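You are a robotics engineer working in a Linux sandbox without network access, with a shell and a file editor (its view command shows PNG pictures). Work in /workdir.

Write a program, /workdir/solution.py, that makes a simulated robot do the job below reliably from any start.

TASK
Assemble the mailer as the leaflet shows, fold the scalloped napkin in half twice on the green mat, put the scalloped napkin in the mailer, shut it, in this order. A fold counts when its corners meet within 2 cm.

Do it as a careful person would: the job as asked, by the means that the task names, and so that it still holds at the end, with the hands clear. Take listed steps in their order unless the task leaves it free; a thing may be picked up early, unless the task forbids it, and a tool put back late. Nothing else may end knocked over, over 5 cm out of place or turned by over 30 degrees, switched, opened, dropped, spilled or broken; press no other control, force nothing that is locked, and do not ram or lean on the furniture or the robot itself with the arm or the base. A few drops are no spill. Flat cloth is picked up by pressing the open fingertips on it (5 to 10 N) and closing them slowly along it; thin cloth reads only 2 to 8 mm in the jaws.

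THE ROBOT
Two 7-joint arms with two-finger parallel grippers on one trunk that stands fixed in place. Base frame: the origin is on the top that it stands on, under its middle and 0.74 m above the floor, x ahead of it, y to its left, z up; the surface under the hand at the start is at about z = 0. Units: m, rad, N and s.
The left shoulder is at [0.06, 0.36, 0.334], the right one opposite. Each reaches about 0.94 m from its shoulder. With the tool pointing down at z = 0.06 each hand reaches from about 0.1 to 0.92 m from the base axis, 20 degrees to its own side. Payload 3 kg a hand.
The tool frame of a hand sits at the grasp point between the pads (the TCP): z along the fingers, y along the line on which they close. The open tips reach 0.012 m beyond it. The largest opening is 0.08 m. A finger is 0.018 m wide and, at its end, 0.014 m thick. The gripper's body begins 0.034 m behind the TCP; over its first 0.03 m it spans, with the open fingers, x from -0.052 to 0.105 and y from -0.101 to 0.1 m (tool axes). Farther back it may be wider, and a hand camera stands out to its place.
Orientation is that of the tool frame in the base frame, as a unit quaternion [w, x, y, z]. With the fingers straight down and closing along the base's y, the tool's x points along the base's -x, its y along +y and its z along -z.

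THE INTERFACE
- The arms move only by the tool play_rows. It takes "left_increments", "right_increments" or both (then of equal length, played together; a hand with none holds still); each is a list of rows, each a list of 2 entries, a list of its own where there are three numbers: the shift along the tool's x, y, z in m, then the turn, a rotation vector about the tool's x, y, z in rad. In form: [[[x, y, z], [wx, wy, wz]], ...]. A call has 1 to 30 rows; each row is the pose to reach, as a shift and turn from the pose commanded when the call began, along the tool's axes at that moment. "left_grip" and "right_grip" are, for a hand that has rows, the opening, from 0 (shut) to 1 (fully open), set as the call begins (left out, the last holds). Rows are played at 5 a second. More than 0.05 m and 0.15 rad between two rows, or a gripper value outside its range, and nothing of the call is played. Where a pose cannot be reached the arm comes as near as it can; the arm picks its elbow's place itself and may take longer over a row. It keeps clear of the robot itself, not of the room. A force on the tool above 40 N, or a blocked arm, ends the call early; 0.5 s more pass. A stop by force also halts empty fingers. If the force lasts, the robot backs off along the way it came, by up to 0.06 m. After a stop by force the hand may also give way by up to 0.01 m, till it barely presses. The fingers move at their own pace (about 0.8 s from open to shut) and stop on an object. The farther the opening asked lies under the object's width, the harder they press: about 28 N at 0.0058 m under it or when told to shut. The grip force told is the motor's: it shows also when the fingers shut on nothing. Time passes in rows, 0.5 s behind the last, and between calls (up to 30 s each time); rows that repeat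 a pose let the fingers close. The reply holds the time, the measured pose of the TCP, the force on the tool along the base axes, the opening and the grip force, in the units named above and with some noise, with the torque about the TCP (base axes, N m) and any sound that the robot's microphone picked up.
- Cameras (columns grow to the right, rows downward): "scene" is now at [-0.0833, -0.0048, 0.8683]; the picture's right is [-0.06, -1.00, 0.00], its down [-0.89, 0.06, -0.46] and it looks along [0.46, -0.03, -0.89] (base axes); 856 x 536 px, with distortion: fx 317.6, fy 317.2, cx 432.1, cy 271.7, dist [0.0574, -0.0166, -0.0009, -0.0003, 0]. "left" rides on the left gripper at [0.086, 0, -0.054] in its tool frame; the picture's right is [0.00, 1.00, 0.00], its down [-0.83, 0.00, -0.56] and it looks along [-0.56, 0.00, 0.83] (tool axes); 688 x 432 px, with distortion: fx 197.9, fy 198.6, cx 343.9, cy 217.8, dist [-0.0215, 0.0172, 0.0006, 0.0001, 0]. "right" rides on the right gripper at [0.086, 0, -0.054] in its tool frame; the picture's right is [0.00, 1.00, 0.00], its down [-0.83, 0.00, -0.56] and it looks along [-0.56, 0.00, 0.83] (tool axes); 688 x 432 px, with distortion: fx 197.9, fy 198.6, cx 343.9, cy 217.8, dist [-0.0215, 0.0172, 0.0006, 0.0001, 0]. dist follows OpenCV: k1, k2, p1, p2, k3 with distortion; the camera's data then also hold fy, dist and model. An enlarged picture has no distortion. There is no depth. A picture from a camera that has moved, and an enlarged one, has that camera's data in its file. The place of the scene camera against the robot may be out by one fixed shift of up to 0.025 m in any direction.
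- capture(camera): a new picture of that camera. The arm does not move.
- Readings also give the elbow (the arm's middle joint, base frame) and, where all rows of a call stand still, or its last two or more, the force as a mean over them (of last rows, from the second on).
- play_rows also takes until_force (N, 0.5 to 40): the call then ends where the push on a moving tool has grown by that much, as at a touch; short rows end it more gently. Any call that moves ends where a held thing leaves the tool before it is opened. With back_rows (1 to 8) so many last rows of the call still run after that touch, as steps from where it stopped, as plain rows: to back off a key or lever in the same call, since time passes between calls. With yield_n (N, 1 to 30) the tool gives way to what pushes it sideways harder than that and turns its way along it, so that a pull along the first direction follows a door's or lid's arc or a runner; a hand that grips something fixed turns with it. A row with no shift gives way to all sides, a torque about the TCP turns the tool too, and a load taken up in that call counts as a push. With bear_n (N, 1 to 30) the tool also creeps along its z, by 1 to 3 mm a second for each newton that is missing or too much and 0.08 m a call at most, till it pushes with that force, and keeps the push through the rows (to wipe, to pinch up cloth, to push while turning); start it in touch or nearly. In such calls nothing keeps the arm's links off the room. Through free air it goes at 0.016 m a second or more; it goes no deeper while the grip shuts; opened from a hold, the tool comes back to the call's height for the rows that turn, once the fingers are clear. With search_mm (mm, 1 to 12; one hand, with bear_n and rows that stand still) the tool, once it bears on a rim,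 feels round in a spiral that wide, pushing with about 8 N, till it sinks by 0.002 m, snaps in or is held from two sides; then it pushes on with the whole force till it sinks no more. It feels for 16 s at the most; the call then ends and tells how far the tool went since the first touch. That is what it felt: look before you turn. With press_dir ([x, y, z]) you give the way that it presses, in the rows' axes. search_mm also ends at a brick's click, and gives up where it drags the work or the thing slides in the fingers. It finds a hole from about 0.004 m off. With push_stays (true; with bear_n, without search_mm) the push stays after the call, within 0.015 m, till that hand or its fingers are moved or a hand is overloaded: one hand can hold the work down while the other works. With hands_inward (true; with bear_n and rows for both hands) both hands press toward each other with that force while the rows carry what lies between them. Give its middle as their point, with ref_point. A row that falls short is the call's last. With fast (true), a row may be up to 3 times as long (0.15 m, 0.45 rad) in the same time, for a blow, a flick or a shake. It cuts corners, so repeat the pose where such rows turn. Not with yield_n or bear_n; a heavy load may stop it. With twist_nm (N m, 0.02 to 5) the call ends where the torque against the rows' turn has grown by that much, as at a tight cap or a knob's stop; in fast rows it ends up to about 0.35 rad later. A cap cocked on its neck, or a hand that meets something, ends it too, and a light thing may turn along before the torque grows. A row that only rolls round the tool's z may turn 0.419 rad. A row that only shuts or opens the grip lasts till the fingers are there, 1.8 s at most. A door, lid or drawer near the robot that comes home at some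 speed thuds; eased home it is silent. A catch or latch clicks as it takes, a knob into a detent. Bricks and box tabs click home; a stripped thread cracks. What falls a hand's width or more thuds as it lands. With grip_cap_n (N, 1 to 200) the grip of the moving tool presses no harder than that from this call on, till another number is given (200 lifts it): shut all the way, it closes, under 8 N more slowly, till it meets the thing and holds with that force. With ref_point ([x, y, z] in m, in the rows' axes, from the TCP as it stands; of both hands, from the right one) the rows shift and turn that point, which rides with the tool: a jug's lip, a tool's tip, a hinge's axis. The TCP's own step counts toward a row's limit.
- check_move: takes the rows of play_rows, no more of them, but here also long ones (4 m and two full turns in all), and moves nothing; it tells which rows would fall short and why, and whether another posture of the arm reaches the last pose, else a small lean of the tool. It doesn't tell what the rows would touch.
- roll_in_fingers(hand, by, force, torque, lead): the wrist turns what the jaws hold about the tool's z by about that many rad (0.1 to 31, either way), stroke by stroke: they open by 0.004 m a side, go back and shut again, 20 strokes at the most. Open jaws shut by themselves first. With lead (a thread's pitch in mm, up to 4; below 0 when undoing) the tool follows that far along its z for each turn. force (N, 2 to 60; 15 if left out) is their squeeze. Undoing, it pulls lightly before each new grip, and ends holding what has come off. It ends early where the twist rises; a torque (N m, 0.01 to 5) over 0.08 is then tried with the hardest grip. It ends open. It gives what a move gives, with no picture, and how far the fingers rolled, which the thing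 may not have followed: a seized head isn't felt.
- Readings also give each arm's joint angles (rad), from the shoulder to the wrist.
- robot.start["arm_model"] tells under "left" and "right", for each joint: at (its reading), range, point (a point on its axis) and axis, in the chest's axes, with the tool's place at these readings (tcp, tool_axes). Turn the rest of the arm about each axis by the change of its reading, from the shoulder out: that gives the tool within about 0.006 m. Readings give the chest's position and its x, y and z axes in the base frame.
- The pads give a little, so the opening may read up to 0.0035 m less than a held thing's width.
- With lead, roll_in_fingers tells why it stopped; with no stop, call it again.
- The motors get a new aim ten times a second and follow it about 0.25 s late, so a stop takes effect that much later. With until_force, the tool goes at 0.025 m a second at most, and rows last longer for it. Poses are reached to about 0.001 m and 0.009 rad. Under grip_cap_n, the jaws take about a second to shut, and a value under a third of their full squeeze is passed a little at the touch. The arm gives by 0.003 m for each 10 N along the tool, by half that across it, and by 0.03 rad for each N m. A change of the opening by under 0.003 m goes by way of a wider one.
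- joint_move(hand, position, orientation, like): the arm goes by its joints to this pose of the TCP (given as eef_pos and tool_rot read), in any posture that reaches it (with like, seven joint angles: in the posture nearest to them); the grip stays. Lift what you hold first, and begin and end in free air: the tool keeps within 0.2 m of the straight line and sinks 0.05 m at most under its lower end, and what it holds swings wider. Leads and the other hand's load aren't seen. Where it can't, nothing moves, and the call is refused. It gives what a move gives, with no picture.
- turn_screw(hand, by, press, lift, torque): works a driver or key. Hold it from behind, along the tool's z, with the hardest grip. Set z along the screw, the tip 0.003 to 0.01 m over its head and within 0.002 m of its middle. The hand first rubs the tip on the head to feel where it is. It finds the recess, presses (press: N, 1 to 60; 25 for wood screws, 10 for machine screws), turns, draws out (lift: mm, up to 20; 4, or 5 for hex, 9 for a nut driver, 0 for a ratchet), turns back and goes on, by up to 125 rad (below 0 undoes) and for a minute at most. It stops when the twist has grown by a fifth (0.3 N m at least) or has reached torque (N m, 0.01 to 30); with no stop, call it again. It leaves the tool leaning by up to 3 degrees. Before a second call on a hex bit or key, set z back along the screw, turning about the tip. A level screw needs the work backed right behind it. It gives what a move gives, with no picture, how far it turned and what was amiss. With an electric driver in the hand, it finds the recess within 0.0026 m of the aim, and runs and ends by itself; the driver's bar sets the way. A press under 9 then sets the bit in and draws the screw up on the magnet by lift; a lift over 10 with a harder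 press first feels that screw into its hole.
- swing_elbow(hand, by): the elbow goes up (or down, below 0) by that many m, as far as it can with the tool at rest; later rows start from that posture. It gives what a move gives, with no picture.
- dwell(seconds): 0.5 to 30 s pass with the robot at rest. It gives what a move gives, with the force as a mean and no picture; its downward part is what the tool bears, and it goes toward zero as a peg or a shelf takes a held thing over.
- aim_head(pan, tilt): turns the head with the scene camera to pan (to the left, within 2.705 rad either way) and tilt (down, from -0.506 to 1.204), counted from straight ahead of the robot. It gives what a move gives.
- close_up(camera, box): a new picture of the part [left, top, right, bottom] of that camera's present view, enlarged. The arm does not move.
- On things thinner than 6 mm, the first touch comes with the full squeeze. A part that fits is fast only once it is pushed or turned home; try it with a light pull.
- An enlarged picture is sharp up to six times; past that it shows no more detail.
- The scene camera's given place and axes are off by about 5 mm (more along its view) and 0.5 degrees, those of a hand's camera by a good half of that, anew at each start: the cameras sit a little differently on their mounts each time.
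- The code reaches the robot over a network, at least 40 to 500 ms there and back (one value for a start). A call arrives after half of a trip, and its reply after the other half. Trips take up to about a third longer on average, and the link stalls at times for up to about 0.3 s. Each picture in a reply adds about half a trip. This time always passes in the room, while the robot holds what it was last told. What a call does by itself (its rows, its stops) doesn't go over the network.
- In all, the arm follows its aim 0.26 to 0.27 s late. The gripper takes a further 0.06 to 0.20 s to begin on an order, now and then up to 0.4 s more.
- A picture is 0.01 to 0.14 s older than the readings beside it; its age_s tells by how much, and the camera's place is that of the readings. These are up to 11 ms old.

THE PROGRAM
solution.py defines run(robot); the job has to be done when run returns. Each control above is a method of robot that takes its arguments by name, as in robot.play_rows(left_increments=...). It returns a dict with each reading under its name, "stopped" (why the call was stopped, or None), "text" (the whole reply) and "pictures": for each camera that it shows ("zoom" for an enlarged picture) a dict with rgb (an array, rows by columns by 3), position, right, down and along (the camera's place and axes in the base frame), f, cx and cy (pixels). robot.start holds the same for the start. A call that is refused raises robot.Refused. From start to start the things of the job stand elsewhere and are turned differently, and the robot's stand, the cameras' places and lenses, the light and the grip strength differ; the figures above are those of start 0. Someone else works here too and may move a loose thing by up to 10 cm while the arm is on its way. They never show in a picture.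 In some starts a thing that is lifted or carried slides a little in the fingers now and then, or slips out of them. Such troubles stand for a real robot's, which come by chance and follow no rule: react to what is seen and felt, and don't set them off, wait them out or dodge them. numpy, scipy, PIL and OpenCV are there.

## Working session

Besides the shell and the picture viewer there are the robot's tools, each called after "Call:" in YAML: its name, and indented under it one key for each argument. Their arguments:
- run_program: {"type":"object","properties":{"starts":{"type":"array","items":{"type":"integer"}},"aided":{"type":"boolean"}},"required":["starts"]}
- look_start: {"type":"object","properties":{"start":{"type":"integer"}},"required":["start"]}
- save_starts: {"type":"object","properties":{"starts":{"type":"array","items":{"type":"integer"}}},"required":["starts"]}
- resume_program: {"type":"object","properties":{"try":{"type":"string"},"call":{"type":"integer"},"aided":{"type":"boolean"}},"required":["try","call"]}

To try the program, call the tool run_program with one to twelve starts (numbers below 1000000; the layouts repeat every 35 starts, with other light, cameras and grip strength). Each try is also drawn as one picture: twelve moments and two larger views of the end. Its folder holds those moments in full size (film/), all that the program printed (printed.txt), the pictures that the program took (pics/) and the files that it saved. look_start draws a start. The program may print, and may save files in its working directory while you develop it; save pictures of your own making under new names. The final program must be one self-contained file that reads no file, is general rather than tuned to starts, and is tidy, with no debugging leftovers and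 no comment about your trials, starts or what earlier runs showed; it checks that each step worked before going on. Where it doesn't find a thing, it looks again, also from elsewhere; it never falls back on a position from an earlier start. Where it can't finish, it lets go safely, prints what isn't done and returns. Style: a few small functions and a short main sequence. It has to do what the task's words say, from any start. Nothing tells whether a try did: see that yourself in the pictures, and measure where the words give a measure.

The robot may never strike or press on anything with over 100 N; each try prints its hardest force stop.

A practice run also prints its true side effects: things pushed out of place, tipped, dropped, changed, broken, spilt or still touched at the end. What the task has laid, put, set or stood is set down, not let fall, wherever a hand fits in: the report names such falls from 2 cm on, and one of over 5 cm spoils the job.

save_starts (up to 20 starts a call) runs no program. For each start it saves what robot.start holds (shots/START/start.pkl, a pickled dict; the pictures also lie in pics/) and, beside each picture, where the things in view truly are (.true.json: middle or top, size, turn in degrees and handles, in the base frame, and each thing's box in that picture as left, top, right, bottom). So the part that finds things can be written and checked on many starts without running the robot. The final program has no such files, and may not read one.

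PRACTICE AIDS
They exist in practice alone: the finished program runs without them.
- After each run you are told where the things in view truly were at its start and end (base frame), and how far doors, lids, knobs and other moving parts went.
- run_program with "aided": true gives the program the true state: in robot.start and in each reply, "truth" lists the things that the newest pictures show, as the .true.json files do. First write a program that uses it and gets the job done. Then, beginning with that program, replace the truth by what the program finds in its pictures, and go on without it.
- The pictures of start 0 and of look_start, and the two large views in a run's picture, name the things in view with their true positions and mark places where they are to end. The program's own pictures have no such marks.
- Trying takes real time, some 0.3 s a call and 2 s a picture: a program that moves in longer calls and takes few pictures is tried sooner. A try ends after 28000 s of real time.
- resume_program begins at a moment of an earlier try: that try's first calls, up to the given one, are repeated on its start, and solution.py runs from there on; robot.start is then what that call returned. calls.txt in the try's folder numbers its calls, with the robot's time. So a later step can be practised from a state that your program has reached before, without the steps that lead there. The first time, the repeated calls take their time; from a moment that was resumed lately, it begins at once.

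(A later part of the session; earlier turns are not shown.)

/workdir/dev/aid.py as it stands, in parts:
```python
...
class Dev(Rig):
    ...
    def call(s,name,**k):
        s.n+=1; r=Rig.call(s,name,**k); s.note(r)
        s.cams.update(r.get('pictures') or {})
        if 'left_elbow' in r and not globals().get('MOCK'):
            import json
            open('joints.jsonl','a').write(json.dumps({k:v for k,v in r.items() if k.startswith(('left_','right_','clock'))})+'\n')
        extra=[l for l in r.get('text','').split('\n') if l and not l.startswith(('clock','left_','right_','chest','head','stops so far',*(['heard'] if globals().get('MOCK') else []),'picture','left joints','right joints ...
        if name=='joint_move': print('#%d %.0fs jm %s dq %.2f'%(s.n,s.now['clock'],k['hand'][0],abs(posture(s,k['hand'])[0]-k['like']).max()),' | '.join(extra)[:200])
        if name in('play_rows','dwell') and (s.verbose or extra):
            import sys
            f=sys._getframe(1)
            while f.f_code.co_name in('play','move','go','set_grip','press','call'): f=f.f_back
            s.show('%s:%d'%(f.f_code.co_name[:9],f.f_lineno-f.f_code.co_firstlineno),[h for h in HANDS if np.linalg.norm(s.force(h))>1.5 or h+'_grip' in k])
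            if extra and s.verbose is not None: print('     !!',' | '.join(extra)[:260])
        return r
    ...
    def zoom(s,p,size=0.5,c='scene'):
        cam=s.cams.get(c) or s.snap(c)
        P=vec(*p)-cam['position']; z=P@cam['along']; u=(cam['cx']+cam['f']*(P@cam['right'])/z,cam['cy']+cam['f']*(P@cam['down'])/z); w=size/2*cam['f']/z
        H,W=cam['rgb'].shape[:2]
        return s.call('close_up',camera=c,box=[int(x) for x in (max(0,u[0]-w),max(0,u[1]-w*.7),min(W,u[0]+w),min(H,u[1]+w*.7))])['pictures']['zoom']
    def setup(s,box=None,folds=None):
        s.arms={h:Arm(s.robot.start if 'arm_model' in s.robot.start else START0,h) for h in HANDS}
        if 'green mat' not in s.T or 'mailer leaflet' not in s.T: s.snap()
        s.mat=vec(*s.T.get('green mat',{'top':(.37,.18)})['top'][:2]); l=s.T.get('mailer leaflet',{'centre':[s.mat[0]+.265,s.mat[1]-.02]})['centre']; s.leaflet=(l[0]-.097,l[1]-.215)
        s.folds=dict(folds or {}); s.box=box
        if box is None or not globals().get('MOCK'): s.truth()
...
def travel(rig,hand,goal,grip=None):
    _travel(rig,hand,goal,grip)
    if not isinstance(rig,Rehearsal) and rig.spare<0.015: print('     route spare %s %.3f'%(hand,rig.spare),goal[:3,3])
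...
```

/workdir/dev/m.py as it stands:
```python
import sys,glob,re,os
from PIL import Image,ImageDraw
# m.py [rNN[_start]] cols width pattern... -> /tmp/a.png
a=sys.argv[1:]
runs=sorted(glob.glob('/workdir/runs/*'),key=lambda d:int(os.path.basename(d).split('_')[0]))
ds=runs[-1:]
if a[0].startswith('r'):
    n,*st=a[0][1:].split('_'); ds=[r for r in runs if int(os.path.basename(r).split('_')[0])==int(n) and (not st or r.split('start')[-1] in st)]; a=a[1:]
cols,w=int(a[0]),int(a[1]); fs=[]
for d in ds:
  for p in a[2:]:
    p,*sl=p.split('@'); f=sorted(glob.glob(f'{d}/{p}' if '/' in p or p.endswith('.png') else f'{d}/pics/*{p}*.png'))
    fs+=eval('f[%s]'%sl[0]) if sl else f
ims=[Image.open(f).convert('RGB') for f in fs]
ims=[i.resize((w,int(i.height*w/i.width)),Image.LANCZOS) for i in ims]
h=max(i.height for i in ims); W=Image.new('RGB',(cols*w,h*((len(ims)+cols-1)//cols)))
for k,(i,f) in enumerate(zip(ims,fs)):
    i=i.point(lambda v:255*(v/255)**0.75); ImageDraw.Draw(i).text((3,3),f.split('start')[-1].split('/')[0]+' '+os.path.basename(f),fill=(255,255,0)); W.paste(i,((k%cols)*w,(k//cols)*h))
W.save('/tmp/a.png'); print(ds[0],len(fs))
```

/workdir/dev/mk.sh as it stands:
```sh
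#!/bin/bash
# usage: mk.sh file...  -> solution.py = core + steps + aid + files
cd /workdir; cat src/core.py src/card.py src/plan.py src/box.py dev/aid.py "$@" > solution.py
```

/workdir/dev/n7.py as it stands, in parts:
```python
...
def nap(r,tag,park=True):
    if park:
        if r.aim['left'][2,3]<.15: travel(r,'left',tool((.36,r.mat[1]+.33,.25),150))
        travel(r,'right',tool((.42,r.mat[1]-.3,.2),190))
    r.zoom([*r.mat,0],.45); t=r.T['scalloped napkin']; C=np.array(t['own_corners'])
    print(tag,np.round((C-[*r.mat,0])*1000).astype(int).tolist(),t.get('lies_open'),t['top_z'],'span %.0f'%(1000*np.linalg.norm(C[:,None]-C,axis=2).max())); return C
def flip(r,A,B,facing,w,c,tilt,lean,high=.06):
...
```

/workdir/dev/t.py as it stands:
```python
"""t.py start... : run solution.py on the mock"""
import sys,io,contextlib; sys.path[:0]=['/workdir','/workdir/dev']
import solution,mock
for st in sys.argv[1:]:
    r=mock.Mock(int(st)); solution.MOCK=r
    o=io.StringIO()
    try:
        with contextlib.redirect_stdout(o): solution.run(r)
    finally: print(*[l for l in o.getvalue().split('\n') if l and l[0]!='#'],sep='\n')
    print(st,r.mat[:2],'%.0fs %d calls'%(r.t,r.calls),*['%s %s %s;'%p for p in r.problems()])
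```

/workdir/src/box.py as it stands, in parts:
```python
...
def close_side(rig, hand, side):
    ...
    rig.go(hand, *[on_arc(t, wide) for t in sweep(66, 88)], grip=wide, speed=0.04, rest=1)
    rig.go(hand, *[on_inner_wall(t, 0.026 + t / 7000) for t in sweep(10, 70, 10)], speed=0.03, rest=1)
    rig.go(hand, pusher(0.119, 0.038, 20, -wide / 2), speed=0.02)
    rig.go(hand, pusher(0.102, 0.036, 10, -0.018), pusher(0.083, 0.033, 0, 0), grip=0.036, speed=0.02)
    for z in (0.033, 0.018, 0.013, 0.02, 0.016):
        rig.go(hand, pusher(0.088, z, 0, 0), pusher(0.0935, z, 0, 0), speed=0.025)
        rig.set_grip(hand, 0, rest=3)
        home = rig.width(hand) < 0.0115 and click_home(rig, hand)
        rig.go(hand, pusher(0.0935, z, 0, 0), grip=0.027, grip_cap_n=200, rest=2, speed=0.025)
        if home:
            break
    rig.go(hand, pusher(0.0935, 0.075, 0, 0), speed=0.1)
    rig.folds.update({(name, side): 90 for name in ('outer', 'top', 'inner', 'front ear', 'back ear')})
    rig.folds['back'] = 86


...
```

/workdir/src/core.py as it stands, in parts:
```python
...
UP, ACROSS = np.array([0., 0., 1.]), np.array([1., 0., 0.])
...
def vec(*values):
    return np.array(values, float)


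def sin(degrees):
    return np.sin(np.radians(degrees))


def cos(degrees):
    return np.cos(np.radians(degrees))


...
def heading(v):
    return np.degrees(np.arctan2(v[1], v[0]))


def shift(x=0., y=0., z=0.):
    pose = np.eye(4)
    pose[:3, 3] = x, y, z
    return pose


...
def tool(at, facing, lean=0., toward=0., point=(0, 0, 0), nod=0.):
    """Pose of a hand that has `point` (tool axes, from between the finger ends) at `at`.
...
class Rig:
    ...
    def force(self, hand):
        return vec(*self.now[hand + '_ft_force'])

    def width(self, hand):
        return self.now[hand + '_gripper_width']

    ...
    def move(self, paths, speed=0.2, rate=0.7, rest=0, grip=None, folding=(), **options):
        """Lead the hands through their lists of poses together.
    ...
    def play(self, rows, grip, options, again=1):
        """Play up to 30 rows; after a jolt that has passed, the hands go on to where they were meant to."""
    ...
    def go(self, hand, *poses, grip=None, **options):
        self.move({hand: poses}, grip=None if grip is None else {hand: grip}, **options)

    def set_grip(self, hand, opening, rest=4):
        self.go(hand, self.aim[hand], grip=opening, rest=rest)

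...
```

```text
truly, parts that move: mailer left lid wing turns from 90 (shut) to 0 (open) degrees: 0 at the start, 0 to 0 on the way, 0 at the end; mailer tuck flap turns from 90 (shut) to 0 (open) degrees: 0 at the start, 0 to 0 on the way, 0 at the end; mailer lid turns from 90 (shut) to 0 (open) degrees: 0 at the start, 0 to 0 on the way, 0 at the end; mailer left back ear turns from 90 (shut) to 0 (open) degrees: 0 at the start, 0 to 0 on the way, 0 at the end; mailer back wall turns from 90 (shut) to 0 (open) degrees: -0 at the start, -0 to -0 on the way, -0 at the end; mailer right lid wing turns from 90 (shut) to 0 (open) degrees: 0 at the start, 0 to 0 on the way, 0 at the end; mailer right back ear turns from 90 (shut) to 0 (open) degrees: 0 at the start, 0 to 0 on the way, 0 at the end; mailer left outer wall turns from 90 (shut) to 0 (open) degrees: 0 at the start, 0 to 0 on the way, 0 at the end
variant (20, 8, 3, 20)
#2 5s jm l dq 0.05 
#5 11s jm r dq 0.04 
l0.5/-0.1 w35.3 | l3.0/-0.8 w1.6 | r0.5/0.5 w35.1 | r3.0/0.5 w2.1 | 
#15 34s jm l dq 0.02 
#17 38s jm r dq 0.01 
fold1 [[86, 128, 4], [93, -117, 4], [93, -118, 5], [85, 126, 5]] 0.49 0.021 span 246
#21 44s jm r dq 0.02 
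r0.5/-0.4 w19.8 | r3.0/-0.5 w1.3 | 
#29 60s jm r dq 0.01 
fold2 [[130, 32, 5], [93, -115, 4], [96, -112, 5], [80, -109, 6]] 0.33 0.034 span 152
#33 64s jm r dq 0.01 
r2.0/0.7 w50.3 | r3.0/1.2 w2.8 | 
#41 83s jm r dq 0.03 
laid [[131, 5, 4], [32, -77, 4], [99, -104, 4], [83, -85, 5]] 0.3 0.036 span 129

start 20: the program ran to its end; ended at 80 s after 44 calls; force stops 2, the hardest at 40 N; side effects: none; picture: runs/058_start20/film.png
truly, at the start (base frame, m): mailer middle [0.293, -0.359, 0.002], turned -87.0 degrees; scalloped napkin middle [0.316, 0.029, 0.003], its own corners [[0.188, 0.151, 0.004], [0.194, -0.094, 0.004], [0.44, -0.089, 0.004], [0.434, 0.155, 0.004]], 100% lying open; green mat top [0.32, 0.03, 0.003], turned -90.0 degrees; mailer inside top [0.297, -0.358, 0.003], turned -87.0 degrees; mailer leaflet middle [0.595, 0.052, 0.133], turned -90.0 degrees; mailer right back ear middle [0.409, -0.487, 0.002], turned to 0.0 degrees (shut 90.0, open 0.0); mailer right lid wing middle [0.523, -0.451, 0.002], turned to 0.0 degrees (shut 90.0, open 0.0); mailer back wall middle [0.403, -0.353, 0.002], turned to -0.0 degrees (shut 90.0, open 0.0); mailer right outer wall middle [0.299, -0.481, 0.002], turned to 0.0 degrees (shut 90.0, open 0.0); mailer right wall top middle [0.301, -0.508, 0.002], turned to 0.0 degrees (shut 90.0, open 0.0); mailer lid middle [0.512, -0.347, 0.002], turned to 0.0 degrees (shut 90.0, open 0.0); mailer right inner wall middle [0.302, -0.535, 0.002], turned to 0.0 degrees (shut 90.0, open 0.0); mailer left lid wing middle [0.512, -0.242, 0.002], turned to 0.0 degrees (shut 90.0, open 0.0); mailer left back ear middle [0.395, -0.219, 0.002], turned to 0.0 degrees (shut 90.0, open 0.0); mailer tuck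 flap middle [0.617, -0.342, 0.002], turned to 0.0 degrees (shut 90.0, open 0.0); mailer left inner wall middle [0.284, -0.182, 0.002], turned to 0.0 degrees (shut 90.0, open 0.0)
truly, at the end (base frame, m): mailer middle [0.293, -0.359, 0.002], turned -87.0 degrees; scalloped napkin middle [0.353, 0.0, 0.007], its own corners [[0.415, -0.052, 0.019], [0.408, -0.056, 0.004], [0.409, -0.063, 0.006], [0.399, -0.069, 0.016]], 26% lying open; green mat top [0.32, 0.03, 0.003], turned -90.0 degrees; mailer inside top [0.297, -0.358, 0.003], turned -87.0 degrees; round seal middle [0.387, 0.325, 0.05], turned -90.0 degrees; mailer left back ear middle [0.395, -0.219, 0.002], turned to 0.0 degrees (shut 90.0, open 0.0); mailer back wall middle [0.403, -0.353, 0.002], turned to -0.0 degrees (shut 90.0, open 0.0); mailer left lid wing middle [0.512, -0.242, 0.002], turned to 0.0 degrees (shut 90.0, open 0.0); mailer lid middle [0.512, -0.347, 0.002], turned to 0.0 degrees (shut 90.0, open 0.0); seal block middle [0.415, 0.325, 0.025], turned -90.0 degrees; mailer left outer wall middle [0.287, -0.236, 0.002], turned to 0.0 degrees (shut 90.0, open 0.0); mailer left wall top middle [0.285, -0.209, 0.002], turned to 0.0 degrees (shut 90.0, open 0.0); mailer left inner wall middle [0.284, -0.182, 0.002], turned to 0.0 degrees (shut 90.0, open 0.0); teal hemmed napkin middle [0.244, 0.336, 0.002], its own corners [[0.179, 0.393, 0.001], [0.178, 0.388, 0.002], [0.183, 0.389, 0.003], [0.184, 0.391, 0.003]], 27% lying open; purple hemmed napkin middle [0.404, 0.481, 0.002], its own corners [[0.341, 0.541, 0.001], [0.34, 0.535, 0.002], [0.345, 0.536, 0.003], [0.346, 0.538, 0.003]], 27% lying open; mailer right lid wing middle [0.523, -0.451, 0.002], turned to 0.0 degrees (shut 90.0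, open 0.0)
truly, parts that move: mailer right back ear turns from 90 (shut) to 0 (open) degrees: 0 at the start, 0 to 0 on the way, 0 at the end; mailer right lid wing turns from 90 (shut) to 0 (open) degrees: 0 at the start, 0 to 0 on the way, 0 at the end; mailer back wall turns from 90 (shut) to 0 (open) degrees: -0 at the start, -0 to -0 on the way, -0 at the end; mailer right outer wall turns from 90 (shut) to 0 (open) degrees: 0 at the start, 0 to 0 on the way, 0 at the end; mailer right wall top turns from 90 (shut) to 0 (open) degrees: 0 at the start, 0 to 0 on the way, 0 at the end; mailer lid turns from 90 (shut) to 0 (open) degrees: 0 at the start, 0 to 0 on the way, 0 at the end; mailer right inner wall turns from 90 (shut) to 0 (open) degrees: 0 at the start, 0 to 0 on the way, 0 at the end; mailer left lid wing turns from 90 (shut) to 0 (open) degrees: 0 at the start, 0 to 0 on the way, 0 at the end
variant (30, 8, 0, 30)
#2 6s jm l dq 0.01 
#5 11s jm r dq 0.01 
l0.5/-0.2 w34.8 | STOP  row 4 ( l3.0/0.6 w1.5 | r0.5/1.1 w35.3 | STOP  row 4 ( r3.0/0.1 w1.9 | 
#17 34s jm l dq 0.01 
#19 38s jm r dq 0.00 
fold1 [[90, 126, 4], [97, -118, 4], [98, -120, 5], [89, 124, 5]] 0.5 0.023 span 246
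#22 41s jm r dq 0.01 
r0.5/0.5 w30.0 | r3.0/-0.1 w2.4 | 
#30 58s jm r dq 0.01 
fold2 [[96, -113, 20], [97, -107, 4], [99, -106, 5], [95, -119, 16]] 0.26 0.025 span 17
#34 62s jm r dq 0.02 
r2.0/0.4 w49.8 | r3.0/0.7 w2.3 | 
#42 79s jm r dq 0.00 
laid [[95, -82, 19], [88, -86, 4], [89, -93, 6], [79, -99, 16]] 0.26 0.027 span 24

start 21: the program ran to its end; ended at 86 s after 44 calls; force stops 0; side effects: none; picture: runs/058_start21/film.png
truly, at the start (base frame, m): mailer middle [0.24, -0.337, 0.002], turned 161.0 degrees; scalloped napkin middle [0.366, 0.079, 0.003], its own corners [[0.237, 0.201, 0.004], [0.243, -0.044, 0.004], [0.49, -0.039, 0.004], [0.484, 0.205, 0.004]], 100% lying open; green mat top [0.37, 0.08, 0.003], turned -90.0 degrees; mailer inside top [0.238, -0.341, 0.003], turned 161.0 degrees; mailer left back ear middle [0.331, -0.484, 0.002], turned to 0.0 degrees (shut 90.0, open 0.0); mailer left inner wall middle [0.407, -0.394, 0.002], turned to 0.0 degrees (shut 90.0, open 0.0); mailer left wall top middle [0.381, -0.386, 0.002], turned to 0.0 degrees (shut 90.0, open 0.0); mailer left outer wall middle [0.355, -0.377, 0.002], turned to 0.0 degrees (shut 90.0, open 0.0); mailer leaflet middle [0.632, 0.108, 0.133], turned -90.0 degrees; mailer left lid wing middle [0.266, -0.584, 0.002], turned to 0.0 degrees (shut 90.0, open 0.0); mailer back wall middle [0.204, -0.442, 0.002], turned to -0.0 degrees (shut 90.0, open 0.0); mailer left front ear middle [0.402, -0.277, 0.002], turned to -0.0 degrees (shut 90.0, open 0.0); mailer lid middle [0.168, -0.545, 0.002], turned to 0.0 degrees (shut 90.0, open 0.0); mailer front wall middle [0.275, -0.233, 0.002], turned to 0.0 degrees (shut 90.0, open 0.0); mailer right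 outer wall middle [0.124, -0.297, 0.002], turned to 0.0 degrees (shut 90.0, open 0.0); mailer right wall top middle [0.098, -0.289, 0.002], turned to 0.0 degrees (shut 90.0, open 0.0)
truly, at the end (base frame, m): mailer middle [0.24, -0.337, 0.002], turned 161.0 degrees; scalloped napkin middle [0.42, -0.119, 0.009], its own corners [[0.483, -0.159, 0.001], [0.419, -0.059, 0.013], [0.498, -0.147, 0.001], [0.48, -0.013, 0.004]], 32% lying open; green mat top [0.37, 0.08, 0.003], turned -90.0 degrees; mailer inside top [0.238, -0.341, 0.003], turned 161.0 degrees; mailer left front ear middle [0.402, -0.277, 0.002], turned to -0.0 degrees (shut 90.0, open 0.0); round seal middle [0.437, 0.375, 0.05], turned -90.0 degrees; mailer front wall middle [0.275, -0.233, 0.002], turned to 0.0 degrees (shut 90.0, open 0.0); seal block middle [0.465, 0.375, 0.025], turned -90.0 degrees; mailer left outer wall middle [0.355, -0.377, 0.002], turned to 0.0 degrees (shut 90.0, open 0.0); teal hemmed napkin middle [0.294, 0.386, 0.002], its own corners [[0.229, 0.443, 0.001], [0.228, 0.438, 0.002], [0.233, 0.439, 0.003], [0.234, 0.441, 0.003]], 27% lying open; mailer left wall top middle [0.381, -0.386, 0.002], turned to 0.0 degrees (shut 90.0, open 0.0); mailer left inner wall middle [0.407, -0.394, 0.002], turned to 0.0 degrees (shut 90.0, open 0.0); purple hemmed napkin middle [0.454, 0.531, 0.002], its own corners [[0.391, 0.591, 0.001], [0.39, 0.585, 0.002], [0.395, 0.586, 0.003], [0.396, 0.588, 0.003]], 27% lying open; green hemmed napkin middle [0.289, 0.546, 0.002], its own corners [[0.231, 0.61, 0.001], [0.229, 0.604, 0.002], [0.234, 0.605, 0.003], [0.235, 0.607, 0.003]], 27% lying open; mailer right front ear middle [0.148, -0.19, 0.002], turned to -0.0 degrees (shut 90.0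, open 0.0); mailer left back ear middle [0.331, -0.484, 0.002], turned to 0.0 degrees (shut 90.0, open 0.0)
truly, parts that move: mailer left back ear turns from 90 (shut) to 0 (open) degrees: 0 at the start, 0 to 0 on the way, 0 at the end; mailer left inner wall turns from 90 (shut) to 0 (open) degrees: 0 at the start, 0 to 0 on the way, 0 at the end; mailer left wall top turns from 90 (shut) to 0 (open) degrees: 0 at the start, 0 to 0 on the way, 0 at the end; mailer left outer wall turns from 90 (shut) to 0 (open) degrees: 0 at the start, 0 to 0 on the way, 0 at the end; mailer left lid wing turns from 90 (shut) to 0 (open) degrees: 0 at the start, 0 to 0 on the way, 0 at the end; mailer back wall turns from 90 (shut) to 0 (open) degrees: -0 at the start, -0 to -0 on the way, -0 at the end; mailer left front ear turns from 90 (shut) to 0 (open) degrees: -0 at the start, -0 to -0 on the way, -0 at the end; mailer lid turns from 90 (shut) to 0 (open) degrees: 0 at the start, 0 to 0 on the way, 0 at the end
variant (24, 7, 0, 20)
#2 6s jm l dq 0.04 
#5 11s jm r dq 0.03 
l0.5/1.6 w34.9 | l3.0/0.9 w1.8 | r0.5/0.1 w34.6 | r3.0/-0.2 w2.0 | 
#16 35s jm l dq 0.00 
#18 39s jm r dq 0.01 
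fold1 [[77, 128, 4], [86, -116, 4], [107, -118, 4], [98, 127, 4]] 0.54 0.021 span 248
#22 44s jm r dq 0.00 
r0.5/-0.3 w23.4 | r3.0/0.8 w1.4 | 
#30 61s jm r dq 0.02 
fold2 [[134, -289, 72], [55, -140, 5], [121, -257, 1], [61, -242, 171]] 0.24 0.203 span 195
#34 66s jm r dq 0.02 
r2.0/0.1 w50.2 | r3.0/1.1 w3.3 | 
#42 85s jm r dq 0.01 
laid [[113, -239, 1], [49, -139, 13], [128, -227, 1], [110, -93, 4]] 0.32 0.029 span 146

start 25: the program ran to its end; ended at 108 s after 51 calls; force stops 1, the hardest at 40 N; side effects: none; picture: runs/058_start25/film.png
truly, at the start (base frame, m): mailer middle [0.304, -0.308, 0.002], turned -160.0 degrees; scalloped napkin middle [0.366, 0.079, 0.003], its own corners [[0.237, 0.201, 0.004], [0.243, -0.044, 0.004], [0.49, -0.039, 0.004], [0.484, 0.205, 0.004]], 100% lying open; green mat top [0.37, 0.08, 0.003], turned -90.0 degrees; mailer inside top [0.305, -0.312, 0.003], turned -160.0 degrees; mailer leaflet middle [0.641, 0.123, 0.133], turned -89.0 degrees; mailer left back ear middle [0.467, -0.365, 0.002], turned to 0.0 degrees (shut 90.0, open 0.0); mailer back wall middle [0.342, -0.412, 0.002], turned to -0.0 degrees (shut 90.0, open 0.0); mailer left outer wall middle [0.419, -0.267, 0.002], turned to 0.0 degrees (shut 90.0, open 0.0); mailer left wall top middle [0.445, -0.257, 0.002], turned to 0.0 degrees (shut 90.0, open 0.0); mailer left inner wall middle [0.47, -0.248, 0.002], turned to 0.0 degrees (shut 90.0, open 0.0); mailer left lid wing middle [0.479, -0.484, 0.002], turned to 0.0 degrees (shut 90.0, open 0.0); mailer lid middle [0.379, -0.515, 0.002], turned to 0.0 degrees (shut 90.0, open 0.0); mailer left front ear middle [0.392, -0.16, 0.002], turned to -0.0 degrees (shut 90.0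, open 0.0); mailer front wall middle [0.266, -0.205, 0.002], turned to 0.0 degrees (shut 90.0, open 0.0); mailer right back ear middle [0.215, -0.457, 0.002], turned to 0.0 degrees (shut 90.0, open 0.0); mailer right outer wall middle [0.189, -0.35, 0.002], turned to 0.0 degrees (shut 90.0, open 0.0)
truly, at the end (base frame, m): mailer middle [0.304, -0.308, 0.002], turned -160.0 degrees; scalloped napkin middle [0.405, 0.043, 0.011], its own corners [[0.484, 0.116, 0.004], [0.45, -0.03, 0.004], [0.469, -0.023, 0.004], [0.419, 0.023, 0.005]], 30% lying open; green mat top [0.37, 0.08, 0.003], turned -90.0 degrees; mailer inside top [0.305, -0.312, 0.003], turned -160.0 degrees; mailer left wall top middle [0.445, -0.257, 0.002], turned to 0.0 degrees (shut 90.0, open 0.0); mailer left outer wall middle [0.419, -0.267, 0.002], turned to 0.0 degrees (shut 90.0, open 0.0); mailer left inner wall middle [0.47, -0.248, 0.002], turned to 0.0 degrees (shut 90.0, open 0.0); mailer left front ear middle [0.392, -0.16, 0.002], turned to -0.0 degrees (shut 90.0, open 0.0); round seal middle [0.437, 0.375, 0.05], turned -90.0 degrees; mailer left back ear middle [0.467, -0.365, 0.002], turned to 0.0 degrees (shut 90.0, open 0.0); mailer front wall middle [0.266, -0.205, 0.002], turned to 0.0 degrees (shut 90.0, open 0.0); seal block middle [0.465, 0.375, 0.025], turned -90.0 degrees; teal hemmed napkin middle [0.294, 0.386, 0.002], its own corners [[0.229, 0.443, 0.001], [0.228, 0.438, 0.002], [0.233, 0.439, 0.003], [0.234, 0.441, 0.003]], 27% lying open; mailer back wall middle [0.342, -0.412, 0.002], turned to -0.0 degrees (shut 90.0, open 0.0); purple hemmed napkin middle [0.454, 0.531, 0.002], its own corners [[0.391, 0.591, 0.001], [0.39, 0.585, 0.002], [0.395, 0.586, 0.003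], [0.396, 0.588, 0.003]], 27% lying open; green hemmed napkin middle [0.289, 0.546, 0.002], its own corners [[0.231, 0.61, 0.001], [0.229, 0.604, 0.002], [0.234, 0.605, 0.003], [0.235, 0.607, 0.003]], 27% lying open
truly, parts that move: mailer left back ear turns from 90 (shut) to 0 (open) degrees: 0 at the start, 0 to 0 on the way, 0 at the end; mailer back wall turns from 90 (shut) to 0 (open) degrees: -0 at the start, -0 to -0 on the way, -0 at the end; mailer left outer wall turns from 90 (shut) to 0 (open) degrees: 0 at the start, 0 to 0 on the way, 0 at the end; mailer left wall top turns from 90 (shut) to 0 (open) degrees: 0 at the start, 0 to 0 on the way, 0 at the end; mailer left inner wall turns from 90 (shut) to 0 (open) degrees: 0 at the start, 0 to 0 on the way, 0 at the end; mailer left lid wing turns from 90 (shut) to 0 (open) degrees: 0 at the start, 0 to 0 on the way, 0 at the end; mailer lid turns from 90 (shut) to 0 (open) degrees: 0 at the start, 0 to 0 on the way, 0 at the end; mailer left front ear turns from 90 (shut) to 0 (open) degrees: -0 at the start, -0 to -0 on the way, -0 at the end
variant (16, 10, 0, 20)
#2 6s jm l dq 0.02 
#5 12s jm r dq 0.03 
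l0.5/-0.8 w34.7 | l3.0/-0.1 w0.2 | l0.5/1.5 w34.9 | l3.0/0.0 w1.9 | r0.5/0.2 w34.7 | r3.0/0.6 w2.3 | 
#18 42s jm l dq 0.00 
#20 46s jm r dq 0.03 
fold1 [[69, 131, 4], [81, -113, 4], [84, -116, 5], [77, 128, 4]] 0.49 0.028 span 247
#24 52s jm r dq 0.02 
r0.5/0.2 w16.1 | r3.0/3.6 w1.6 | 
#32 71s jm r dq 0.01 
fold2 [[114, 36, 4], [80, -110, 4], [99, -103, 4], [49, -57, 5]] 0.3 0.04 span 150
#36 77s jm r dq 0.01 
r2.0/0.2 w49.5 | r3.0/-0.7 w0.1 | r2.0/-1.2 w50.1 | STOP  row 3 ( r3.0/-0.2 w23.3 | r2.0/-0.2 w50.2 | r3.0/0.1 w0.0 | 
#49 106s jm r dq 0.00 
laid [[114, 36, 4], [80, -110, 4], [99, -103, 4], [49, -57, 5]] 0.3 0.04 span 150
```

```bash
cd /workdir; python3 dev/m.py r58_5_20_3_9 3 520 zoom
```

```text
/workdir/runs/058_start5 12
```

View /tmp/a.png

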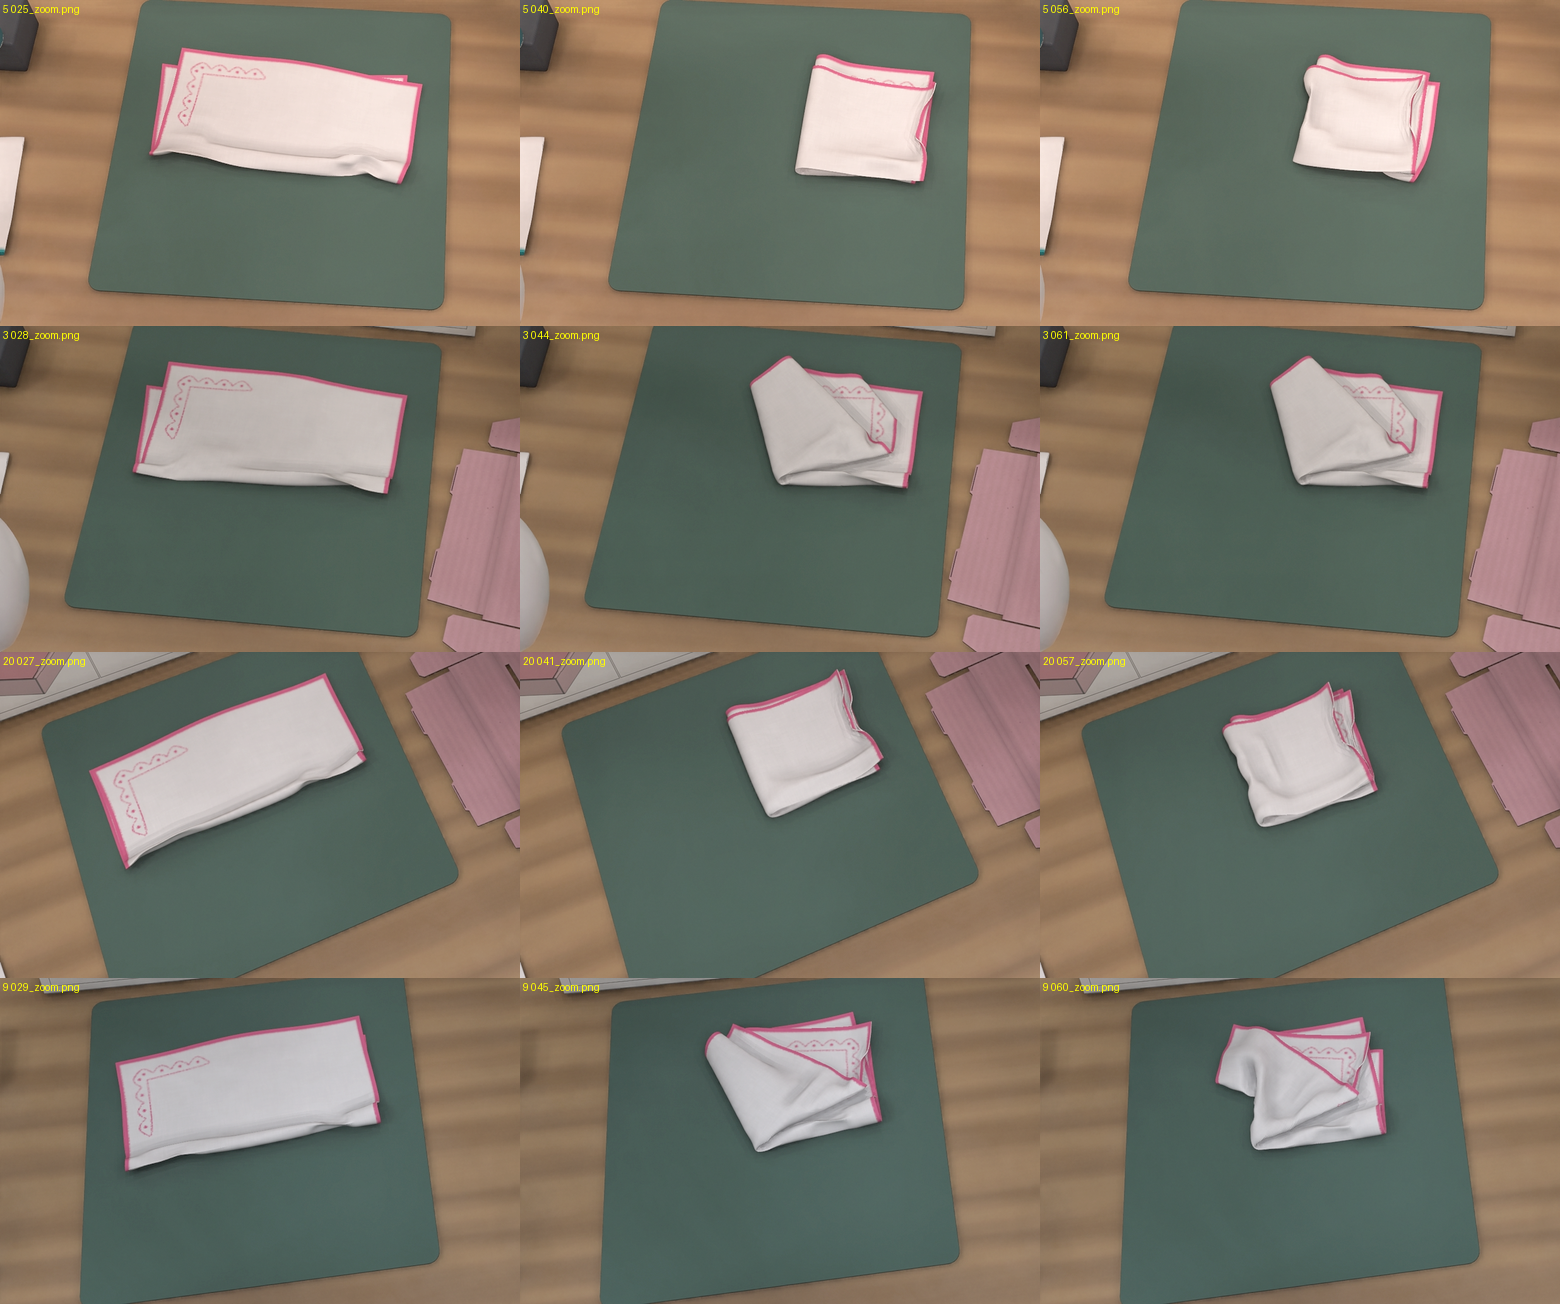

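```bash
cd /workdir; sed -n 1,14p dev/n1.py; sed -n 1,16p dev/n3.py; grep -h "pinch\|fold" runs/052_*/printed.txt | cut -c1-110 | head -40
```

```text
def pinch(rig, poses, opening=0.04, newtons=7):
    rig.move({h:[shift(z=0.001)@p] for h,p in poses.items()},speed=0.05,grip={h:opening for h in poses})
    rig.move({h:[rig.aim[h]] for h in poses},rest=6,bear_n=newtons)
    rig.move({h:[rig.aim[h]] for h in poses},rest=9,bear_n=newtons,grip={h:0 for h in poses})
def nap(r,tag):
    r.snap(); t=r.T['scalloped napkin']; print(tag,np.round((np.array(t['own_corners'])-[*r.mat,0])*1000).astype(int).tolist(),t.get('lies_open'),t['top_z']); return np.array(t['own_corners'])
def run(robot):
    import time
    r=Dev(robot); r.setup(); print('mat',r.mat,time.time()%10000)
    C=np.array(r.T['scalloped napkin']['own_corners']); m=C.mean(0)
    get=lambda sx,sy:C[np.argmax((C-m)@[sx,sy,0])]
    A={};B={}
    for h,s in(('left',1),('right',-1)):
        A[h]=get(1,s)+[-.015,-.012*s,0]; B[h]=get(-1,s)+[.015,-.012*s,0]; A[h][2]=B[h][2]=.004
def touch(rig, hand, pose, opening, newtons):
    travel(rig,hand,shift(z=.02)@pose,opening)
    rig.go(hand,shift(z=.003)@pose,speed=.05)
    rig.go(hand,shift(z=-.001)@pose,speed=.01,rest=2)
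    for _ in range(3):
        miss=newtons-rig.force(hand)[2]
        if abs(miss)<1.5: break
        rig.go(hand,shift(z=-.00035*np.clip(miss,-6,6))@rig.aim[hand],rest=2)
def nap(r,tag):
    travel(r,'right',tool((.42,r.mat[1]-.3,.2),190))
    r.zoom([*r.mat,0],.45); t=r.T['scalloped napkin']; print(tag,np.round((np.array(t['own_corners'])-[*r.mat,0])*1000).astype(int).tolist(),t.get('lies_open'),t['top_z']); return np.array(t['own_corners'])
def fold(r,A,B,facing,w,c,high,lean,iron,newtons=7,z0=.004):
    d=(B-A)*[1,1,0]; d/=np.linalg.norm(d); A=A+c*d; B=B-(w/2+c)*d; A[2]=z0; B[2]=z0+.003
    touch(r,'right',tool(A,facing),w,newtons); r.set_grip('right',0,rest=6)
    P=[tool(A+(B-A)*u+UP*(z*high+.0133*sin(l*lean)),facing,l*lean,heading(d)) for u,z,l in((0,.1,0),(.06,.45,0),(.25,.87,.2),(.5,1,.6),(.75,.75,1),(.92,.3,1),(1,0,1))]
    r.go('right',*P[:4],speed=.08); r.zoom([*r.mat,.03],.45)
#21 33s fold:2 R[-1,-2,8] w2
#22 36s fold:4
#24 40s fold:5
#25 42s fold:6 R[0,-1,0] w30
#26 44s fold:7
fold1 [[-85, -24, 6], [-167, -106, 3], [80, -102, 4], [-19, -3, 13]] 0.48 0.028
#39 62s fold:2 R[-2,-1,9] w2
#40 65s fold:4
#42 68s fold:5
#43 70s fold:6 R[0,0,2] w30
#44 72s fold:7
fold2 [[-87, -27, 5], [-147, -109, 4], [-141, -107, 16], [-44, -8, 16]] 0.23 0.028
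#20 36s fold:2 R[0,-2,6] w2
#21 39s fold:4
#23 42s fold:5
#24 44s fold:6 R[-1,4,4] w29
#25 46s fold:7
fold1 [[-91, -37, 5], [-165, -107, 3], [81, -103, 4], [2, -10, 10]] 0.48 0.028
#37 66s fold:2 R[-4,-1,8] w2
#38 69s fold:4
#40 73s fold:5
#41 75s fold:6 R[0,0,0] w30
#42 77s fold:7
fold2 [[-93, -44, 5], [-148, -109, 4], [-155, -106, 13], [-54, -18, 32]] 0.23 0.042
#20 32s fold:2 R[0,0,8] w3
#21 35s fold:4
#23 39s fold:5
#24 41s fold:6 R[0,2,2] w29
#25 43s fold:7
fold1 [[-27, -3, 13], [-164, -104, 4], [82, -100, 4], [-47, -23, 7]] 0.45 0.031
#37 60s fold:2 R[-3,0,8] w2
#38 64s fold:4 L[2,0,0] w80
#40 67s fold:5
#41 69s fold:6 R[0,0,0] w30
#42 71s fold:7
fold2 [[-53, -8, 24], [-148, -106, 4], [-151, -107, 14], [-51, -32, 5]] 0.22 0.035
#20 35s fold:2 R[0,0,8] w2
#21 38s fold:4
#23 42s fold:5
#24 44s fold:6 R[0,0,0] w30
```

```bash
cd /workdir; cat > dev/n8.py <<'EOF'
def say(r,hand,pose): print('%s%.0f/%.0f w%.1f'%(hand[0],1000*(r.aim[hand]-pose)[2,3],r.force(hand)[2],1000*r.width(hand)),end='|')
def pinch(rig, spots, opening, mode, shut=0):
    for hand,pose in spots.items(): travel(rig,hand,shift(z=.02)@pose,opening)
    for hand,pose in spots.items():
      for attempt in range(3):
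        Z=lambda *zs:{hand:[shift(z=z/1000)@pose for z in zs]}
        try:
            if mode=='A':
                rig.go(hand,shift(z=.004)@pose,speed=.05,grip=opening)
                rig.play(Z(1,-1.5),{},{},0); say(rig,hand,pose)
                rig.play(Z(-2,-2,-2,3,3),{hand:shut},{},0)
            if mode=='B':
                rig.go(hand,shift(z=.004)@pose,shift(z=.0005)@pose,speed=.05,grip=opening)
                rig.play(Z(*[-2.2]*5,3,3),{hand:0},{'grip_cap_n':8},0)
            if mode=='C':
                rig.go(hand,shift(z=.004)@pose,shift(z=.0005)@pose,speed=.05,grip=opening)
                rig.play({hand:[rig.aim[hand]]*4},{},{'bear_n':6},0); say(rig,hand,pose)
                rig.play({hand:[rig.aim[hand]]*4},{hand:shut},{'bear_n':6},0); say(rig,hand,pose)
                rig.play(Z(3,3),{},{},0)
        except Failed as e: print('STOP',str(e)[30:37],end=' '); rig.go(hand,shift(z=.003)@pose,rest=2)
        say(rig,hand,pose)
        if .0008+shut<rig.width(hand)<.01: break
    print()
def nap(r,tag,park=True):
    if park:
        if r.aim['left'][2,3]<.15: travel(r,'left',tool((.36,r.mat[1]+.33,.25),150))
        travel(r,'right',tool((.42,r.mat[1]-.3,.2),190))
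    r.zoom([*r.mat,0],.45); t=r.T['scalloped napkin']; C=np.array(t['own_corners'])
    print(tag,str(np.round((C-[*r.mat,0])*1000).astype(int).tolist()).replace(' ',''),'span %.0f'%(1000*np.linalg.norm(C[:,None]-C,axis=2).max())); return C
def nudge(r,at,by,facing,z,w):
    at=vec(*at[:2],z); by=vec(*by[:2],0)
    travel(r,'right',tool(at+.025*UP,facing),w)
    r.go('right',tool(at+.004*UP,facing),tool(at,facing),tool(at+by,facing),tool(at+by+.004*UP,facing),speed=.03); r.go('right',tool(at+by+.03*UP,facing))
def flip(r,A,B,facing,w,c,mode,rel,high=.06):
    d=(B-A)*[1,1,0]; d/=np.linalg.norm(d); A=A+c*d; B=B-.055*d; A[2]=.004; B[2]=.008; lean=20
    pinch(r,{'right':tool(A,facing)},w,mode,.001)
    r.go('right',*[tool(A+(B-A)*u+UP*(z*high+.0133*sin(l*lean)),facing,l*lean,heading(d)) for u,z,l in((0,.1,0),(.06,.45,0),(.25,.87,.2),(.5,1,.6),(.75,.75,1),(.92,.3,1),(1,0,1))],speed=.08,rest=1)
    r.set_grip('right',.04,rest=2)
    P=lambda a,z:tool((*(B+(a+.02)*d)[:2],z),facing)   # a: inner face of the left finger
    if rel==0: r.go('right',P(-.02,.012),P(.04,.012),P(.045,.006),P(.045,.006),P(.045,.012),speed=.04)
    if rel==1: r.go('right',P(-.02,.012),P(.015,.012),P(.045,.008),P(.045,.012),speed=.04)
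    if rel==2: r.go('right',P(-.02,.012),P(.02,.011),P(.06,.009),P(.06,.012),speed=.04)
    r.go('right',shift(z=.03)@r.aim['right'],speed=.06)
def lay(r,spots,way,L,lean=0):
    r.move({h:[shift(*((L+.01)*(1-sin(u))*way+((L-.003)*cos(u)+.003)*UP))@p for u in range(0,91,15)] for h,p in spots.items()},speed=.06,rest=1)
    r.move({h:[r.aim[h]] for h in spots},grip={h:.04 for h in spots},rest=3)
    r.move({h:[shift(*(-.005*way+.012*UP))@r.aim[h],shift(*(-.02*way+.04*UP))@r.aim[h]] for h in spots},speed=.08)
@guarded
def run(robot):
    r=Dev(robot); r.verbose=None; r.setup(); r.show=lambda *a:None; M=globals().get('MOCK')
    key=min(VAR,key=lambda k:abs(k-heading(r.box[:,0])%360))
    mode,w1,w2,c2,rel,w3=V=VAR[key]; print('variant',V)
    C=np.array(r.T['scalloped napkin']['own_corners'])
    get=lambda sx,sy:C[np.argmax((C-C.mean(0))@[sx,sy,0])]
    mid=C.mean(0); mid[2]=.004; far=(get(1,1)+get(1,-1))/2-mid; far[2]=0; far/=np.linalg.norm(far); left=np.cross(UP,far); a=heading(far)
    spots={'left':tool(mid+.085*left,a+90,nod=15,point=(.0085,0,0)),'right':tool(mid-.085*left,a-90,nod=15,point=(.0085,0,0))}
    pinch(r,spots,w1/1000,mode); L=.105
    r.move({h:[shift(*(a*far+z*UP))@p for a,z in[(0,.03),(.3*L,.8*L),(L+.01,L+.03)]] for h,p in spots.items()},speed=.1,rest=4)
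    lay(r,spots,far,L)
    C=nap(r,'fold1')
    if M: C=np.array([mid+.11*far+s*.122*left for s in(1,-1,-1,1)])
    n=0
    for b,t,s in((0,3,1),(1,2,-1)):
        if np.linalg.norm((C[b]-C[t])[:2])>.008: nudge(r,C[t]-.03*far-s*.045*left,C[b]-C[t],180+a,.004,.04); n=1
    if n: C=nap(r,'tidy1')
    Lc=C[[0,3]].mean(0)-.055*far; Lc+=left*((C[[0,3]]-C[[0,3]].mean(0))@left).min()*.5; Rc=C[[1,2]].mean(0)-.055*far
    flip(r,Lc,Rc,180+a,w2/1000,c2/1000,mode,rel)
    C=nap(r,'fold2')
    if M: C=np.array([Rc+.06*far]*4)
    if np.linalg.norm(C[0]-C[3])>.04: return
    by=C[[1,2]].mean(0)-C[[0,3]].mean(0)
    if np.linalg.norm(by[:2])>.007:
        nudge(r,C[[0,3]].mean(0)-.045*far+.03*left,by,90+a,.0055,.04); C=nap(r,'tidy2')
        if M: C=np.array([Rc+.06*far]*4)
    m=C[[1,2]].mean(0)-.055*far+(.115-.005)*left; m[2]=.004
    P={'right':tool(m,180+a)}
    pinch(r,P,w3/1000,'A',.001)
    r.go('right',shift(*(.15*UP-.1*left))@r.aim['right'],speed=.1,rest=2)
    lay(r,{'right':shift(z=.003)@P['right']},-left,.095)
    nap(r,'laid')
VAR={133:('A',30,40,8,0,40),114:('B',35,40,8,1,50),70:('C',30,40,8,2,40),82:('A',30,40,12,1,30),204:('B',35,40,12,2,50),181:('C',30,40,12,0,40),
 120:('A',20,30,10,2,40),174:('B',30,34,10,0,30),250:('C',20,30,10,1,50),273:('A',40,50,12,0,50),161:('B',45,50,12,1,40),200:('C',40,50,12,2,30)}
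EOF
sed -i "s/        if name=='joint_move': print/        if name=='joint_move' and s.verbose is not None: print/" dev/aid.py
dev/mk.sh dev/n8.py; time python3 dev/t.py 0 2 1 2>&1 | grep -v "^fold\|^laid\|^l[0-9]\|^r[0-9]" | cut -c1-250
```

```text
variant ('A', 30, 40, 8, 0, 40)
     route spare left 0.001 [0.362  0.1607 0.0382]
l-2/0 w30.0|l3/0 w2.0|r-2/0 w30.0|r3/0 w2.0|
r-1/0 w40.0|r3/0 w2.0|
r-1/0 w40.0|r3/0 w2.0|
0 [0.37 0.08] 91s 44 calls
variant ('C', 30, 40, 8, 2, 40)
r-1/0 w40.0|r3/0 w2.0|
2 [0.37 0.18] 95s 46 calls lay:1 r leaflet 0.017;
variant ('B', 35, 40, 8, 1, 50)
     route spare right 0.014 [ 0.3655 -0.0492  0.0382]
r-1/0 w50.0|r3/0 w2.0|
1 [0.37 0.03] 91s 42 calls travel:7 arms bulge/bulge 0.006; travel:10 arms bulge/bulge -0.011; pinch:11 arms bulge/bulge -0.015; pinch:12 arms bulge/bulge -0.017; run:10 arms bulge/bulge -0.015; lay:1 r leaflet 0.017; lay:1 arms bulge/bulge -0.02; la
real	0m6.511s
user	0m6.189s
sys	0m0.466s
```

```bash
cd /workdir; sed -i "s/pinch(r,P,w3\/1000,'A',.001)/pinch(r,P,w3\/1000,mode,.001)/; s/if .0008+shut<rig.width/if .0008+shut*(mode!='B')<rig.width/" dev/n8.py; dev/mk.sh dev/n8.py; python3 dev/t.py 12 | tail -1 | cut -c1-200
```

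```text
12 [0.37 0.18] 90s 41 calls
```

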